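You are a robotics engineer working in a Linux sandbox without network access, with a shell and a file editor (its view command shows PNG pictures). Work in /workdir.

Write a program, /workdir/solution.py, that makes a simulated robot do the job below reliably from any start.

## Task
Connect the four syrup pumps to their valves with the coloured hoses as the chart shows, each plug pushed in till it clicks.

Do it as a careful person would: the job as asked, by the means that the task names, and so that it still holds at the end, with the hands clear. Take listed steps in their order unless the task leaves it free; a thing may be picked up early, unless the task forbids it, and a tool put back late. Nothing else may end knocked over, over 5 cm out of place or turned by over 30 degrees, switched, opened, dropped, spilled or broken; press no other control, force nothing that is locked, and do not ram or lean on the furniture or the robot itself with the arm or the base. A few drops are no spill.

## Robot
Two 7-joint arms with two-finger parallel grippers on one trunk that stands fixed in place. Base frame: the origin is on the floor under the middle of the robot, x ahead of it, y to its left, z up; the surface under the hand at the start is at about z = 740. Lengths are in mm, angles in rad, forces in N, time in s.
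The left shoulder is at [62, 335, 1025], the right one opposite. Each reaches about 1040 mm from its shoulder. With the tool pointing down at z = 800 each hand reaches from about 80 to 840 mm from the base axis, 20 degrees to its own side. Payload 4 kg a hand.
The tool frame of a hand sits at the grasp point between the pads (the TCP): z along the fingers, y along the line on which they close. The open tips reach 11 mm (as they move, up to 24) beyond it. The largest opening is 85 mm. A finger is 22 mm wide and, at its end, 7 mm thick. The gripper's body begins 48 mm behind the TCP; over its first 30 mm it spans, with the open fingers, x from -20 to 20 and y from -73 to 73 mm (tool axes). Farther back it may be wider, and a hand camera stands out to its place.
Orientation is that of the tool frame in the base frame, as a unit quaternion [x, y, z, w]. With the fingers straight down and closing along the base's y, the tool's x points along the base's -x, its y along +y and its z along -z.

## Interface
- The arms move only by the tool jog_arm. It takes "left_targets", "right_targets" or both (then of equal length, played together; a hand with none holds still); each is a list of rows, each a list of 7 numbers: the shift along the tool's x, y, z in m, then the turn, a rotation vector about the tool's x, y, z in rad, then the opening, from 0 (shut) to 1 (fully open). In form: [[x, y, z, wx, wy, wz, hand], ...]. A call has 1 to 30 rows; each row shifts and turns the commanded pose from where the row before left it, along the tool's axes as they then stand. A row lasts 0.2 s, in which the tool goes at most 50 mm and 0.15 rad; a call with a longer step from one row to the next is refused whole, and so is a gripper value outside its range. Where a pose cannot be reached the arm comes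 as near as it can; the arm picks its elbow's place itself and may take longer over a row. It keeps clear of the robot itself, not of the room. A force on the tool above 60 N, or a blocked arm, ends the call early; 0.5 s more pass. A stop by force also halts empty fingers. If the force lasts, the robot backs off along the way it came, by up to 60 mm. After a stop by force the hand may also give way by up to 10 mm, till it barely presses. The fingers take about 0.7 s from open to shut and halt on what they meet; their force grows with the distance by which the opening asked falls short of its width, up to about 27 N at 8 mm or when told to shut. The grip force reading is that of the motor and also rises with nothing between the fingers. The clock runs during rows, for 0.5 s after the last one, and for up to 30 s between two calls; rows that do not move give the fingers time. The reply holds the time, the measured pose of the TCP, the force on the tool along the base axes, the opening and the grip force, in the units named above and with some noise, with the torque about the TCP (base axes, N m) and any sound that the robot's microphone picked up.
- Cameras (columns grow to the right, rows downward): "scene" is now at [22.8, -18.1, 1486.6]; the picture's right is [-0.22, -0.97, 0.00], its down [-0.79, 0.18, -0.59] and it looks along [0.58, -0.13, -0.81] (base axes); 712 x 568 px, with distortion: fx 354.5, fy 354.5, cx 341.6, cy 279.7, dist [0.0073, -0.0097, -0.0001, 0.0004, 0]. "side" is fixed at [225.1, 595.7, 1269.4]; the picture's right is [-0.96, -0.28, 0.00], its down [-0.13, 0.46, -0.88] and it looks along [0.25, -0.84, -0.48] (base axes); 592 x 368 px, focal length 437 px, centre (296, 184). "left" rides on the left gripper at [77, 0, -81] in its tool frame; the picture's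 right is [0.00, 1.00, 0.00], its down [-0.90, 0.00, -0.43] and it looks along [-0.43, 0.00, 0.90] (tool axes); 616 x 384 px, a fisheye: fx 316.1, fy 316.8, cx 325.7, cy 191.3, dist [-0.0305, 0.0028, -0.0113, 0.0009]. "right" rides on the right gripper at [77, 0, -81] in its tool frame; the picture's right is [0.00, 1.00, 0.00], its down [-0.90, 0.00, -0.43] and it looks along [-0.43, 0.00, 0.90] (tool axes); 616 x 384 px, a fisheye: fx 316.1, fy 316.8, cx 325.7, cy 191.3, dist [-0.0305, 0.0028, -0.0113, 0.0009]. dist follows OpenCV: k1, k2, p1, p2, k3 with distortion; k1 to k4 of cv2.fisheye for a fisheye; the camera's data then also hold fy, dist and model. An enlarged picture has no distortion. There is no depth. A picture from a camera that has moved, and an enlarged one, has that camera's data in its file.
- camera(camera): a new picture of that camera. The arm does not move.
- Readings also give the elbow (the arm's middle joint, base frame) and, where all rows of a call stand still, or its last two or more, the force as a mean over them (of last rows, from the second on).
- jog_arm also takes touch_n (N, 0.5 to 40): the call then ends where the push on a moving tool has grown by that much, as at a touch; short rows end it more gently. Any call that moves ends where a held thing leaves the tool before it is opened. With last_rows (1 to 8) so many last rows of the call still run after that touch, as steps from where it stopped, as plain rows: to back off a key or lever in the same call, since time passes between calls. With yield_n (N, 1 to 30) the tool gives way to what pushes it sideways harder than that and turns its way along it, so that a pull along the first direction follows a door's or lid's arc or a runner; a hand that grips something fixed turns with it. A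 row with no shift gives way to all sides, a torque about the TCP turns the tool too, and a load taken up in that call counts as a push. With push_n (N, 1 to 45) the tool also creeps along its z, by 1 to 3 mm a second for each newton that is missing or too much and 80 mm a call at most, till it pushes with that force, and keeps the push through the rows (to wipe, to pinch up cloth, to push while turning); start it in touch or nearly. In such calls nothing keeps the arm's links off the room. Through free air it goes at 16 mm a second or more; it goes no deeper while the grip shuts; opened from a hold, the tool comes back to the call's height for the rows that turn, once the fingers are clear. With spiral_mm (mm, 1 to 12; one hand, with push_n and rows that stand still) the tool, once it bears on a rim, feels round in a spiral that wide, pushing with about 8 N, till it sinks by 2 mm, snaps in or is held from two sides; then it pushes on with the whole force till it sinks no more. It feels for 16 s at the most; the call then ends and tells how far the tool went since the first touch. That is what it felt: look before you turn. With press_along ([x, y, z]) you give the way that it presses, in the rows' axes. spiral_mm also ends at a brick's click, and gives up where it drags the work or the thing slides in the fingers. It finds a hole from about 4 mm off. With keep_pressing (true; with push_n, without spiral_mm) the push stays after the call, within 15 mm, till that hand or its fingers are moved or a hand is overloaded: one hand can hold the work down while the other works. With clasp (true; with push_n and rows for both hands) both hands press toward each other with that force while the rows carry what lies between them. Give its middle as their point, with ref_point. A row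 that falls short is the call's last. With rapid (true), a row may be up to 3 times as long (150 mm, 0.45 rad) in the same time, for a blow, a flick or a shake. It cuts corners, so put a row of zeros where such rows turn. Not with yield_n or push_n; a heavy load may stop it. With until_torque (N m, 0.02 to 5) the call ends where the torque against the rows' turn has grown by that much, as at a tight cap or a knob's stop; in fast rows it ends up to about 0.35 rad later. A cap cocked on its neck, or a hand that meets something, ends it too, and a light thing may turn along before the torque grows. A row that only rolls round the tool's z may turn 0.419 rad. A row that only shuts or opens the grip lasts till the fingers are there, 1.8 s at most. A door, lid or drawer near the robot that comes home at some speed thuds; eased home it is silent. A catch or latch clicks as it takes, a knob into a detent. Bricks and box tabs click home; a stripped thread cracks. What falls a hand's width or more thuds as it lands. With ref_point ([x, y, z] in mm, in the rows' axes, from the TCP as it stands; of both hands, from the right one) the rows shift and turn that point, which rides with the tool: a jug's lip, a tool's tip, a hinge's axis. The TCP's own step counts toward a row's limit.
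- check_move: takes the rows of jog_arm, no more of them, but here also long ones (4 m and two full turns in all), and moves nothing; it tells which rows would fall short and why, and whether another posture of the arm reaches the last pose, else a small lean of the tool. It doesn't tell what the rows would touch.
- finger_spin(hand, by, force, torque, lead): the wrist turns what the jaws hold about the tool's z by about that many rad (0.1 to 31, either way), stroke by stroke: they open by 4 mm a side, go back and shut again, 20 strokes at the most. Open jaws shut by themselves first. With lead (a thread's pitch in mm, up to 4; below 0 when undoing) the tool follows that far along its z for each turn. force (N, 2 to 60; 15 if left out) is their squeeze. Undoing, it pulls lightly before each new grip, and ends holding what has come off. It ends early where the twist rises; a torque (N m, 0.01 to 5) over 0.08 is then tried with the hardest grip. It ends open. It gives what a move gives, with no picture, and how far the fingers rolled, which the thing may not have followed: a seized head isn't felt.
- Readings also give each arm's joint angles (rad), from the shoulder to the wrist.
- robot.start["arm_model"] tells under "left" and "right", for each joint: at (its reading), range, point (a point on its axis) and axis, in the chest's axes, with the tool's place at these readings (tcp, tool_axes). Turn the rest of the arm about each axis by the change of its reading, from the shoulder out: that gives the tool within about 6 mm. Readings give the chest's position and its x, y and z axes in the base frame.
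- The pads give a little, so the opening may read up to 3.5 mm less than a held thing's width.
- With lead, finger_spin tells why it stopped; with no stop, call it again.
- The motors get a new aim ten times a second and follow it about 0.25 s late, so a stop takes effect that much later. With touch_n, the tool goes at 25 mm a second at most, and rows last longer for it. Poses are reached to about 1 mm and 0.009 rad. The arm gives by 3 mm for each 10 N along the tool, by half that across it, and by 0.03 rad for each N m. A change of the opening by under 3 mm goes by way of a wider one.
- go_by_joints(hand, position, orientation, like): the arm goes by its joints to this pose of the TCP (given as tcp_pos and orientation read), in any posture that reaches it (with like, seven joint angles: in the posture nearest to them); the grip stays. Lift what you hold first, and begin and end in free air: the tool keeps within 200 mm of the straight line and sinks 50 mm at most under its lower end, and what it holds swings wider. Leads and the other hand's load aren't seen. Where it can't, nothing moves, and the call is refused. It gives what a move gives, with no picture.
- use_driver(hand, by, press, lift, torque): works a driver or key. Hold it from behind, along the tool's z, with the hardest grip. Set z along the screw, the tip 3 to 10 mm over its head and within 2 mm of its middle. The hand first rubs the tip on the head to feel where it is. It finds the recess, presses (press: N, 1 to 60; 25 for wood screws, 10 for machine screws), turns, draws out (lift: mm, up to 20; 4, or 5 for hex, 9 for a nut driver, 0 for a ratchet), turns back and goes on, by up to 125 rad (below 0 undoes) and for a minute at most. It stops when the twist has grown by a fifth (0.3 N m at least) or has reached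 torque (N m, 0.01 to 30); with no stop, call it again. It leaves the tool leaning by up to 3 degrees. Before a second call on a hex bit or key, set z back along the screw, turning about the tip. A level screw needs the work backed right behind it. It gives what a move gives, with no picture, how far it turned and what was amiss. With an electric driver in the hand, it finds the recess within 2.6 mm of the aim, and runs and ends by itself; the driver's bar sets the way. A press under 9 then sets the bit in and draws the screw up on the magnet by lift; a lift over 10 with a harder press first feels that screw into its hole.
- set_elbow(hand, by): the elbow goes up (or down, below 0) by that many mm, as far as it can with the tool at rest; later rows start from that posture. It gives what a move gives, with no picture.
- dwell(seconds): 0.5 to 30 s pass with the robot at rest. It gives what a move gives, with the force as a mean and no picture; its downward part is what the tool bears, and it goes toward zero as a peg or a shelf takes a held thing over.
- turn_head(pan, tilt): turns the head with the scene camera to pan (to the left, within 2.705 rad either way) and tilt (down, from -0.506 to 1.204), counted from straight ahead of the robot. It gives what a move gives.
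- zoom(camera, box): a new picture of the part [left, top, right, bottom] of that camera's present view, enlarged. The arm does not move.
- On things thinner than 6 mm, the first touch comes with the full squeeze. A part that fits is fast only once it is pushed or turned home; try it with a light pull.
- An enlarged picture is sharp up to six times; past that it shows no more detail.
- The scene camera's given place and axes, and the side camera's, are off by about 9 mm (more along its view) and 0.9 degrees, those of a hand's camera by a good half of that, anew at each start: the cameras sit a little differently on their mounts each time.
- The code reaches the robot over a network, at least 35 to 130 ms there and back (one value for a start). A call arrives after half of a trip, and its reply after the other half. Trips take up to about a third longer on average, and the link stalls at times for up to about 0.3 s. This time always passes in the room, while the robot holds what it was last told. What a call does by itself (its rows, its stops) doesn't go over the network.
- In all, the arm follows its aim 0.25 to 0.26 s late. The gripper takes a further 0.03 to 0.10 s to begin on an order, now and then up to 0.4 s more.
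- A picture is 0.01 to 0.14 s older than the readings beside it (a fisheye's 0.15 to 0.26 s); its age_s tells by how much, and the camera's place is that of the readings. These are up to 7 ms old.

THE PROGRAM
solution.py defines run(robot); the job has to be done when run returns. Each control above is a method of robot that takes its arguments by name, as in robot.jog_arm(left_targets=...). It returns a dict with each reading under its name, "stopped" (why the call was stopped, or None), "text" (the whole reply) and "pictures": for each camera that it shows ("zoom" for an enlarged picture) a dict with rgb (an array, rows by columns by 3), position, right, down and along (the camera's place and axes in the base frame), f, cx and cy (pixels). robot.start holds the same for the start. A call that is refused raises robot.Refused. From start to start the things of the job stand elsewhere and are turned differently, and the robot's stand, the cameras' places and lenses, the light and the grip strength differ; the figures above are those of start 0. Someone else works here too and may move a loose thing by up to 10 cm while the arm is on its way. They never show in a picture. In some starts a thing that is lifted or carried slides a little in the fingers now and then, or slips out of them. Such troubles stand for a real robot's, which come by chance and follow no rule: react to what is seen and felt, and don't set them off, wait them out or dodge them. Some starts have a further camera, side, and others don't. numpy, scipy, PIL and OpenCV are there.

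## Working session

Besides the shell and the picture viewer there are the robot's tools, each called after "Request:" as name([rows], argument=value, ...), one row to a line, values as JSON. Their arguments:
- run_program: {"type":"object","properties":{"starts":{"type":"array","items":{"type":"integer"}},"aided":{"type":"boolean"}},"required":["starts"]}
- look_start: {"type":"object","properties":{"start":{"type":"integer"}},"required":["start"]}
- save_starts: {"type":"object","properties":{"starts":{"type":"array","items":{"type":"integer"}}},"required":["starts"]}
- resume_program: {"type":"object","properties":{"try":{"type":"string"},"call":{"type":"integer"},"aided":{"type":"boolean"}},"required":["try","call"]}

Start 0 reads:
clock: 0.0
left_tcp_pos: [374.6, 36.0, 1053.0]
left_orientation: [0.0, 1.0, 0.0, 0.0]
left_wrist_force: [-0.1, 0.4, -0.2]
left_moment: [0.02, 0.02, 0.05]
left_grip_width: 85.1
left_grasp_force: 0.0
left_joint angles: [0.436, 0.332, -0.442, 1.47, 0.141, 1.372, 2.258]
left_elbow: [184.5, 281.4, 1424.2]
right_tcp_pos: [452.9, -433.6, 1089.1]
right_orientation: [0.0, 1.0, 0.0, 0.001]
right_wrist_force: [1.2, 0.0, 0.1]
right_moment: [0.03, -0.03, 0.03]
right_grip_width: 85.2
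right_grasp_force: 0.0
right_joint angles: [0.489, 0.311, 1.042, 1.487, -0.267, 1.494, -2.59]
right_elbow: [182.1, -276.8, 1426.8]
chest position: [-0.2, 0.0, 1024.8]
chest axes: [[1.0, 0.0, 0.0], [0.0, 1.0, 0.0], [0.0, 0.0, 1.0]]
head pan, tilt: [-0.225, 0.939]
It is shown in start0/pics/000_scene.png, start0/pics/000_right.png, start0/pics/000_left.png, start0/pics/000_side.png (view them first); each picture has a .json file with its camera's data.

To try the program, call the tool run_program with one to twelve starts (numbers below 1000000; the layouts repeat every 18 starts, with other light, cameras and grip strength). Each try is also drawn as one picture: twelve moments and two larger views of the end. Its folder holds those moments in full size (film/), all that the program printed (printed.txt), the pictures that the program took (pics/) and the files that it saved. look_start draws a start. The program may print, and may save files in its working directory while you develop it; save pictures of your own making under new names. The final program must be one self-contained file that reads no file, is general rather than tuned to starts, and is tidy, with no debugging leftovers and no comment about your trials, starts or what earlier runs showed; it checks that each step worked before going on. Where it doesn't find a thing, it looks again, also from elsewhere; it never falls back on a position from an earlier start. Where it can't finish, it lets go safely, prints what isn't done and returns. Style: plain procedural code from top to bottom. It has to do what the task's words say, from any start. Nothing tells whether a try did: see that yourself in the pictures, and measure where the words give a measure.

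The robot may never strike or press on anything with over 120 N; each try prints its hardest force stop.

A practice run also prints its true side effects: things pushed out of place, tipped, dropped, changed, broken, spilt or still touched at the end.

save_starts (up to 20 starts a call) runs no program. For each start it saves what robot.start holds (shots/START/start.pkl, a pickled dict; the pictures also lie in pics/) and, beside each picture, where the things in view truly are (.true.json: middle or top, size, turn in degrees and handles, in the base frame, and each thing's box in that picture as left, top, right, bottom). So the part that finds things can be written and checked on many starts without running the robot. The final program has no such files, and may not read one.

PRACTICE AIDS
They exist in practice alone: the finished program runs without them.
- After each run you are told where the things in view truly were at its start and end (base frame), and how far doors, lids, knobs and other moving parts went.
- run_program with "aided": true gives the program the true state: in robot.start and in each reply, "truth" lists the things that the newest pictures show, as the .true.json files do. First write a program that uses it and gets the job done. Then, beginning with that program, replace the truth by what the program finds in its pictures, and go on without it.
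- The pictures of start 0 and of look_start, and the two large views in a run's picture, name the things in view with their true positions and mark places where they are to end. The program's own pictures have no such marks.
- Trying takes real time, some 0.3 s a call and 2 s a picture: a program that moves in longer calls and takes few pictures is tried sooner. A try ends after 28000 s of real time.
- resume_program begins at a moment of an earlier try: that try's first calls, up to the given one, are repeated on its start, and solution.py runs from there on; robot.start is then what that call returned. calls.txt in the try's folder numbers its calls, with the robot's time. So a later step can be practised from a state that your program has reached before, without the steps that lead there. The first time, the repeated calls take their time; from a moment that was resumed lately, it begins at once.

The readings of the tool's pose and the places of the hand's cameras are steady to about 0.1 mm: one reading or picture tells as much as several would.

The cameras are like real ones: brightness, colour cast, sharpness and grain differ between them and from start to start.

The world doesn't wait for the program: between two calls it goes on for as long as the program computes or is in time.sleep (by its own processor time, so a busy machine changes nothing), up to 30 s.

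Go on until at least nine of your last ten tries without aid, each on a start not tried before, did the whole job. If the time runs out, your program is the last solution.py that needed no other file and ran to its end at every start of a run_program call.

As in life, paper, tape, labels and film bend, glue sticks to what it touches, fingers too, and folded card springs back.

```bash
cd /workdir; ls -laR . | head -50; cat start0/pics/*.json; nproc; free -g; python3 -c "import cv2, numpy, scipy; print(cv2.__version__, numpy.__version__, scipy.__version__)"
```

```text
.:
total 16
drwxr-xr-x  4 agent agent 4096 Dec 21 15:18 .
drwxr-xr-x 22 root  root  4096 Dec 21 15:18 ..
drwxr-xr-x  2 agent agent 4096 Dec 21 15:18 pics
drwxr-xr-x  3 agent agent 4096 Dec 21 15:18 start0

./pics:
total 8
drwxr-xr-x 2 agent agent 4096 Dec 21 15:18 .
drwxr-xr-x 4 agent agent 4096 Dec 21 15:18 ..

./start0:
total 12
drwxr-xr-x 3 agent agent 4096 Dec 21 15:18 .
drwxr-xr-x 4 agent agent 4096 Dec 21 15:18 ..
drwxr-xr-x 2 agent agent 4096 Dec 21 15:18 pics

./start0/pics:
total 1424
drwxr-xr-x 2 agent agent   4096 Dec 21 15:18 .
drwxr-xr-x 3 agent agent   4096 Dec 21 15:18 ..
-rw-r--r-- 1 agent agent    270 Jan  1  1970 000_left.json
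-rw-r--r-- 1 agent agent 303254 Jan  1  1970 000_left.png
-rw-r--r-- 1 agent agent    273 Jan  1  1970 000_right.json
-rw-r--r-- 1 agent agent 309000 Jan  1  1970 000_right.png
-rw-r--r-- 1 agent agent    275 Jan  1  1970 000_scene.json
-rw-r--r-- 1 agent agent 490325 Jan  1  1970 000_scene.png
-rw-r--r-- 1 agent agent    197 Jan  1  1970 000_side.json
-rw-r--r-- 1 agent agent 320402 Jan  1  1970 000_side.png
{"position": [297.6, 36.0, 1134.0], "right": [0.0003, 1.0, -0.0013], "down": [0.9031, 0.0003, 0.4296], "along": [0.4296, -0.0012, -0.9031], "f": 316.1, "cx": 325.7, "cy": 191.3, "fy": 316.8, "dist": [-0.0305, 0.0028, -0.0113, 0.0009], "model": "fisheye", "age_s": 0.223}{"position": [375.9, -433.7, 1170.6], "right": [-0.0006, 1.0, -0.0013], "down": [0.9025, 0.0011, 0.4306], "along": [0.4306, -0.0009, -0.9025], "f": 316.1, "cx": 325.7, "cy": 191.3, "fy": 316.8, "dist": [-0.0305, 0.0028, -0.0113, 0.0009], "model": "fisheye", "age_s": 0.227}{"position": [22.8, -18.1, 1486.6], "right": [-0.2239, -0.9746, 0.0], "down": [-0.7866, 0.1807, -0.5904], "along": [0.5754, -0.1322, -0.8071], "f": 354.5, "cx": 341.6, "cy": 279.7, "fy": 354.5, "dist": [0.0073, -0.0097, -0.0001, 0.0004, 0], "model": "radial", "age_s": 0.077}{"position": [225.1, 595.7, 1269.4], "right": [-0.9604, -0.2787, 0.0], "down": [-0.1326, 0.4571, -0.8795], "along": [0.2451, -0.8447, -0.4759], "f": 436.9, "cx": 296.0, "cy": 184.0, "age_s": 0.095}2
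               total        used        free      shared  buff/cache   available
Mem:               3           0           3           0           0           3
Swap:              0           0           0
4.12.0 2.3.5 1.16.1
```

View /workdir/start0/pics/000_scene.png

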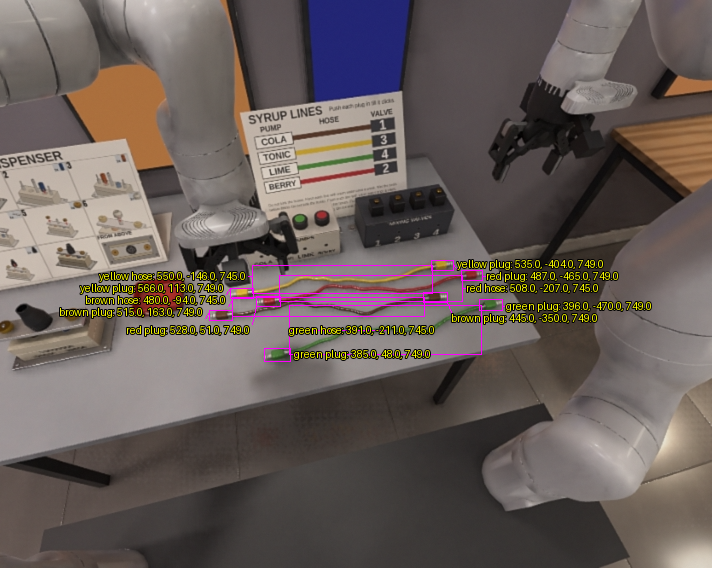

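View /workdir/start0/pics/000_right.png

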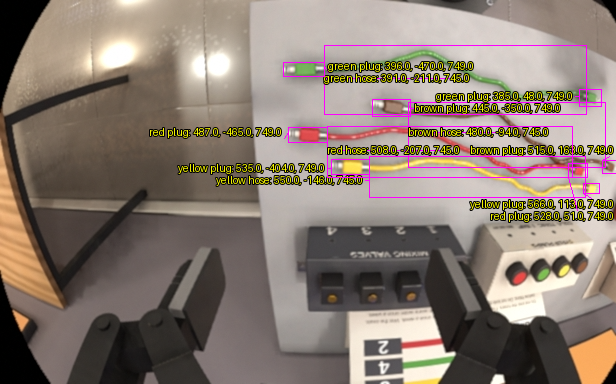

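View /workdir/start0/pics/000_left.png

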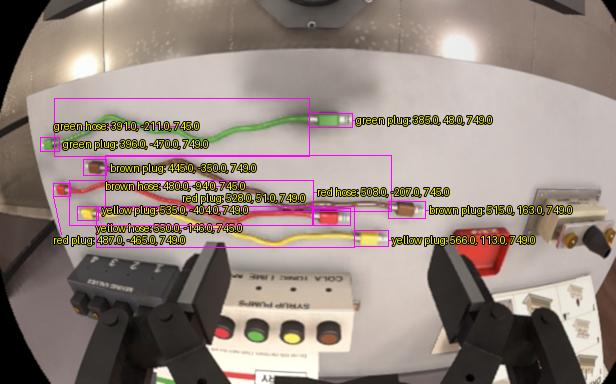

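View /workdir/start0/pics/000_side.png

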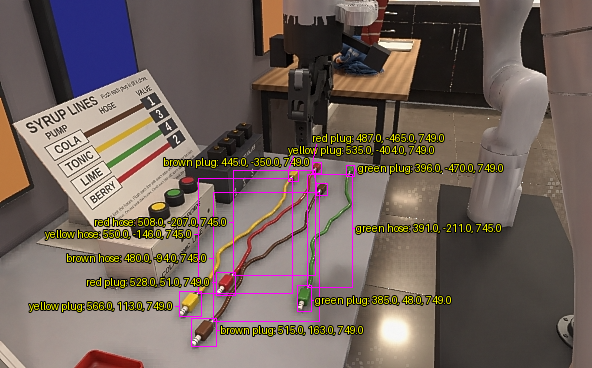

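Request:
save_starts(starts=[0,1,2,3,4,5,6,7,8,9,10,11,12,13,14,15,16,17])

```text
shots/0: start.pkl, pics/000_scene.true.json, pics/000_right.true.json, pics/000_left.true.json, pics/000_side.true.json
shots/1: start.pkl, pics/000_scene.true.json, pics/000_right.true.json, pics/000_left.true.json, pics/000_side.true.json
shots/2: start.pkl, pics/000_scene.true.json, pics/000_right.true.json, pics/000_left.true.json, pics/000_side.true.json
shots/3: start.pkl, pics/000_scene.true.json, pics/000_right.true.json, pics/000_left.true.json, pics/000_side.true.json
shots/4: start.pkl, pics/000_scene.true.json, pics/000_right.true.json, pics/000_left.true.json, pics/000_side.true.json
shots/5: start.pkl, pics/000_scene.true.json, pics/000_right.true.json, pics/000_left.true.json, pics/000_side.true.json
shots/6: start.pkl, pics/000_scene.true.json, pics/000_right.true.json, pics/000_left.true.json, pics/000_side.true.json
shots/7: start.pkl, pics/000_scene.true.json, pics/000_right.true.json, pics/000_left.true.json, pics/000_side.true.json
shots/8: start.pkl, pics/000_scene.true.json, pics/000_right.true.json, pics/000_left.true.json, pics/000_side.true.json
shots/9: start.pkl, pics/000_scene.true.json, pics/000_right.true.json, pics/000_left.true.json, pics/000_side.true.json
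shots/10: start.pkl, pics/000_scene.true.json, pics/000_right.true.json, pics/000_left.true.json, pics/000_side.true.json
shots/11: start.pkl, pics/000_scene.true.json, pics/000_right.true.json, pics/000_left.true.json, pics/000_side.true.json
shots/12: start.pkl, pics/000_scene.true.json, pics/000_right.true.json, pics/000_left.true.json, pics/000_side.true.json
shots/13: start.pkl, pics/000_scene.true.json, pics/000_right.true.json, pics/000_left.true.json, pics/000_side.true.json
shots/14: start.pkl, pics/000_scene.true.json, pics/000_right.true.json, pics/000_left.true.json, pics/000_side.true.json
shots/15: start.pkl, pics/000_scene.true.json, pics/000_right.true.json, pics/000_left.true.json, pics/000_side.true.json
shots/16: start.pkl, pics/000_scene.true.json, pics/000_right.true.json, pics/000_left.true.json, pics/000_side.true.json
shots/17: start.pkl, pics/000_scene.true.json, pics/000_right.true.json, pics/000_left.true.json, pics/000_side.true.json
```

```bash
cd /workdir; ls shots/0 shots/0/pics; cat shots/0/pics/000_scene.true.json; python3 -c "
import pickle
s=pickle.load(open('shots/0/start.pkl','rb'))
for k,v in s.items():
    if k=='pictures':
        for c,p in v.items(): print(c,{a:(b.shape if hasattr(b,'shape') else b) for a,b in p.items()})
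    else: print(k,repr(v))
"
```

```text
shots/0:
pics
start.pkl

shots/0/pics:
000_left.json
000_left.png
000_left.true.json
000_right.json
000_right.png
000_right.true.json
000_scene.json
000_scene.png
000_scene.true.json
000_side.json
000_side.png
000_side.true.json
{"time_s": 0.0, "things": [{"name": "brown hose", "centre": [480.0, -94.0, 745.0], "corners": [[449.0, -323.0, 749.0], [449.0, -323.0, 749.0], [511.0, 135.0, 749.0], [511.0, 135.0, 749.0]], "top_z": 749.0, "box": [232, 297, 424, 316]}, {"name": "brown plug", "centre": [515.0, 163.0, 749.0], "size": [18.0, 18.0, 44.0], "yaw": -8.0, "tilt": 90, "foot_top_z": [740.0, 758.0], "box": [209, 310, 232, 320]}, {"name": "brown plug", "centre": [445.0, -350.0, 749.0], "size": [18.0, 18.0, 44.0], "yaw": 172.0, "tilt": 90, "foot_top_z": [740.0, 758.0], "box": [423, 292, 447, 302]}, {"name": "yellow hose", "centre": [550.0, -146.0, 745.0], "corners": [[536.0, -376.0, 749.0], [536.0, -376.0, 749.0], [564.0, 85.0, 749.0], [564.0, 85.0, 749.0]], "top_z": 749.0, "box": [252, 265, 432, 293]}, {"name": "yellow plug", "centre": [566.0, 113.0, 749.0], "size": [18.0, 18.0, 44.0], "yaw": -3.0, "tilt": 90, "foot_top_z": [740.0, 758.0], "box": [230, 288, 253, 298]}, {"name": "yellow plug", "centre": [535.0, -404.0, 749.0], "size": [18.0, 18.0, 44.0], "yaw": 177.0, "tilt": 90, "foot_top_z": [740.0, 758.0], "box": [431, 260, 453, 270]}, {"name": "green hose", "centre": [391.0, -211.0, 745.0], "corners": [[396.0, -442.0, 749.0], [396.0, -442.0, 749.0], [386.0, 20.0, 749.0], [386.0, 20.0, 749.0]], "top_z": 749.0, "box": [289, 305, 481, 354]}, {"name": "green plug", "centre": [385.0, 48.0, 749.0], "size": [18.0, 18.0, 44.0], "yaw": 1.0, "tilt": 90, "foot_top_z": [740.0, 758.0], "box": [264, 348, 290, 361]}, {"name": "green plug", "centre":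 [396.0, -470.0, 749.0], "size": [18.0, 18.0, 44.0], "yaw": -179.0, "tilt": 90, "foot_top_z": [740.0, 758.0], "box": [479, 299, 502, 310]}, {"name": "red hose", "centre": [508.0, -207.0, 745.0], "corners": [[490.0, -437.0, 749.0], [490.0, -437.0, 749.0], [526.0, 23.0, 749.0], [526.0, 23.0, 749.0]], "top_z": 749.0, "box": [279, 275, 462, 301]}, {"name": "red plug", "centre": [528.0, 51.0, 749.0], "size": [18.0, 18.0, 44.0], "yaw": -5.0, "tilt": 90, "foot_top_z": [740.0, 758.0], "box": [256, 296, 280, 306]}, {"name": "red plug", "centre": [487.0, -465.0, 749.0], "size": [18.0, 18.0, 44.0], "yaw": 175.0, "tilt": 90, "foot_top_z": [740.0, 758.0], "box": [461, 270, 482, 280]}]}stopped None
text 'clock: 0.0\nleft_tcp_pos: [374.6, 36.0, 1053.0]\nleft_orientation: [0.0, 1.0, 0.0, 0.0]\nleft_wrist_force: [-0.1, 0.4, -0.2]\nleft_moment: [0.02, 0.02, 0.05]\nleft_grip_width: 85.1\nleft_grasp_force: 0.0\nleft_joint angles: [0.436, 0.332, -0.442, 1.47, 0.141, 1.372, 2.258]\nleft_elbow: [184.5, 281.4, 1424.2]\nright_tcp_pos: [452.9, -433.6, 1089.1]\nright_orientation: [0.0, 1.0, 0.0, 0.001]\nright_wrist_force: [1.2, 0.0, 0.1]\nright_moment: [0.03, -0.03, 0.03]\nright_grip_width: 85.2\nright_grasp_force: 0.0\nright_joint angles: [0.489, 0.311, 1.042, 1.487, -0.267, 1.494, -2.59]\nright_elbow: [182.1, -276.8, 1426.8]\nchest position: [-0.2, 0.0, 1024.8]\nchest axes: [[1.0, 0.0, 0.0], [0.0, 1.0, 0.0], [0.0, 0.0, 1.0]]\nhead pan, tilt: [-0.225, 0.939]'
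clock 0.0
left_tcp_pos [374.6, 36.0, 1053.0]
left_orientation [0.0, 1.0, 0.0, 0.0]
left_wrist_force [-0.1, 0.4, -0.2]
left_moment [0.02, 0.02, 0.05]
left_grip_width 85.1
left_grasp_force 0.0
left_joint angles [0.436, 0.332, -0.442, 1.47, 0.141, 1.372, 2.258]
left_elbow [184.5, 281.4, 1424.2]
right_tcp_pos [452.9, -433.6, 1089.1]
right_orientation [0.0, 1.0, 0.0, 0.001]
right_wrist_force [1.2, 0.0, 0.1]
right_moment [0.03, -0.03, 0.03]
right_grip_width 85.2
right_grasp_force 0.0
right_joint angles [0.489, 0.311, 1.042, 1.487, -0.267, 1.494, -2.59]
right_elbow [182.1, -276.8, 1426.8]
chest position [-0.2, 0.0, 1024.8]
chest axes [[1.0, 0.0, 0.0], [0.0, 1.0, 0.0], [0.0, 0.0, 1.0]]
head pan, tilt [-0.225, 0.939]
scene {'position': (3,), 'right': (3,), 'down': (3,), 'along': (3,), 'f': 354.5, 'cx': 341.6, 'cy': 279.7, 'fy': 354.5, 'dist': (5,), 'model': 'radial', 'age_s': 0.077, 'rgb': (568, 712, 3)}
right {'position': (3,), 'right': (3,), 'down': (3,), 'along': (3,), 'f': 316.1, 'cx': 325.7, 'cy': 191.3, 'fy': 316.8, 'dist': (4,), 'model': 'fisheye', 'age_s': 0.227, 'rgb': (384, 616, 3)}
left {'position': (3,), 'right': (3,), 'down': (3,), 'along': (3,), 'f': 316.1, 'cx': 325.7, 'cy': 191.3, 'fy': 316.8, 'dist': (4,), 'model': 'fisheye', 'age_s': 0.223, 'rgb': (384, 616, 3)}
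side {'position': (3,), 'right': (3,), 'down': (3,), 'along': (3,), 'f': 436.9, 'cx': 296.0, 'cy': 184.0, 'age_s': 0.095, 'rgb': (368, 592, 3)}
arm_model {'left': {'at': [0.43616, 0.33091, -0.44087, 1.47027, 0.14155, 1.37148, 2.25793], 'range': [[-3.05433, 3.05433], [-2.19911, 2.19911], [-3.05433, 3.05433], [0.03491, 2.53073], [-3.05433, 3.05433], [-2.04204, 2.04204], [-3.05433, 3.05433]], 'point': [[60.0, 330.0, -128.4], [62.3, 334.9, 0.0], [126.9, 311.8, 199.0], [184.1, 278.8, 398.8], [308.9, 116.6, 358.6], [374.6, 36.2, 337.7], [374.5, 36.0, 170.2]], 'axis': [[0.0, 0.0, -1.0], [0.4224, 0.9064, 0.0], [0.2945, -0.1372, 0.9458], [0.7479, 0.6492, -0.1387], [0.6215, -0.7581, -0.1974], [0.7733, 0.6341, -0.0004], [0.0001, -0.0008, -1.0]], 'slides': [False, False, False, False, False, False, False], 'tcp': [374.5, 35.9, 28.2], 'tool_axes': [[-1.0, 0.0003, -0.0001], [0.0003, 1.0, -0.0008], [0.0001, -0.0008, -1.0]]}, 'right': {'at': [0.48852, 0.31067, 1.04109, 1.4872, -0.26773, 1.4947, -2.58989], 'range': [[-3.05433, 3.05433], [-2.19911, 2.19911], [-3.05433, 3.05433], [0.03491, 2.53073], [-3.05433, 3.05433], [-2.04204, 2.04204], [-3.05433, 3.05433]], 'point': [[60.0, -330.0, -128.4], [62.5, -334.7, 0.0], [122.3, -310.2, 200.3], [182.2, -274.7, 398.9], [362.4, -378.3, 381.7], [452.5, -433.5, 373.9], [452.8, -433.5, 206.4]], 'axis': [[0.0, 0.0, 1.0], [-0.4694, 0.883, 0.0], [-0.27, -0.1435, -0.9521], [0.4884, 0.8318, -0.2639], [-0.8494, 0.5224, 0.0744], [0.5238, 0.8518, 0.0], [-0.0013, 0.0008, 1.0]], 'slides': [False, False, False, False, False, False, False], 'tcp': [453.0, -433.6, 64.4], 'tool_axes': [[-1.0, -0.0003, -0.0013], [-0.0003, 1.0, -0.0008], [0.0013, -0.0008, -1.0]]}}
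```

```bash
cd /workdir; mkdir -p v; python3 -c "
from PIL import Image
for j in range(3):
    W=Image.new('RGB',(712*3,568*2))
    for i in range(6):
        im=Image.open(f'shots/{j*6+i}/pics/000_scene.png'); print(j*6+i,im.size)
        W.paste(im,((i%3)*712,(i//3)*568))
    W.save(f'v/m{j}.png')
"
```

```text
0 (712, 568)
1 (712, 568)
2 (712, 568)
3 (712, 568)
4 (712, 568)
5 (712, 568)
6 (712, 568)
7 (712, 568)
8 (712, 568)
9 (712, 568)
10 (712, 568)
11 (712, 568)
12 (712, 568)
13 (712, 568)
14 (712, 568)
15 (712, 568)
16 (712, 568)
17 (712, 568)
```

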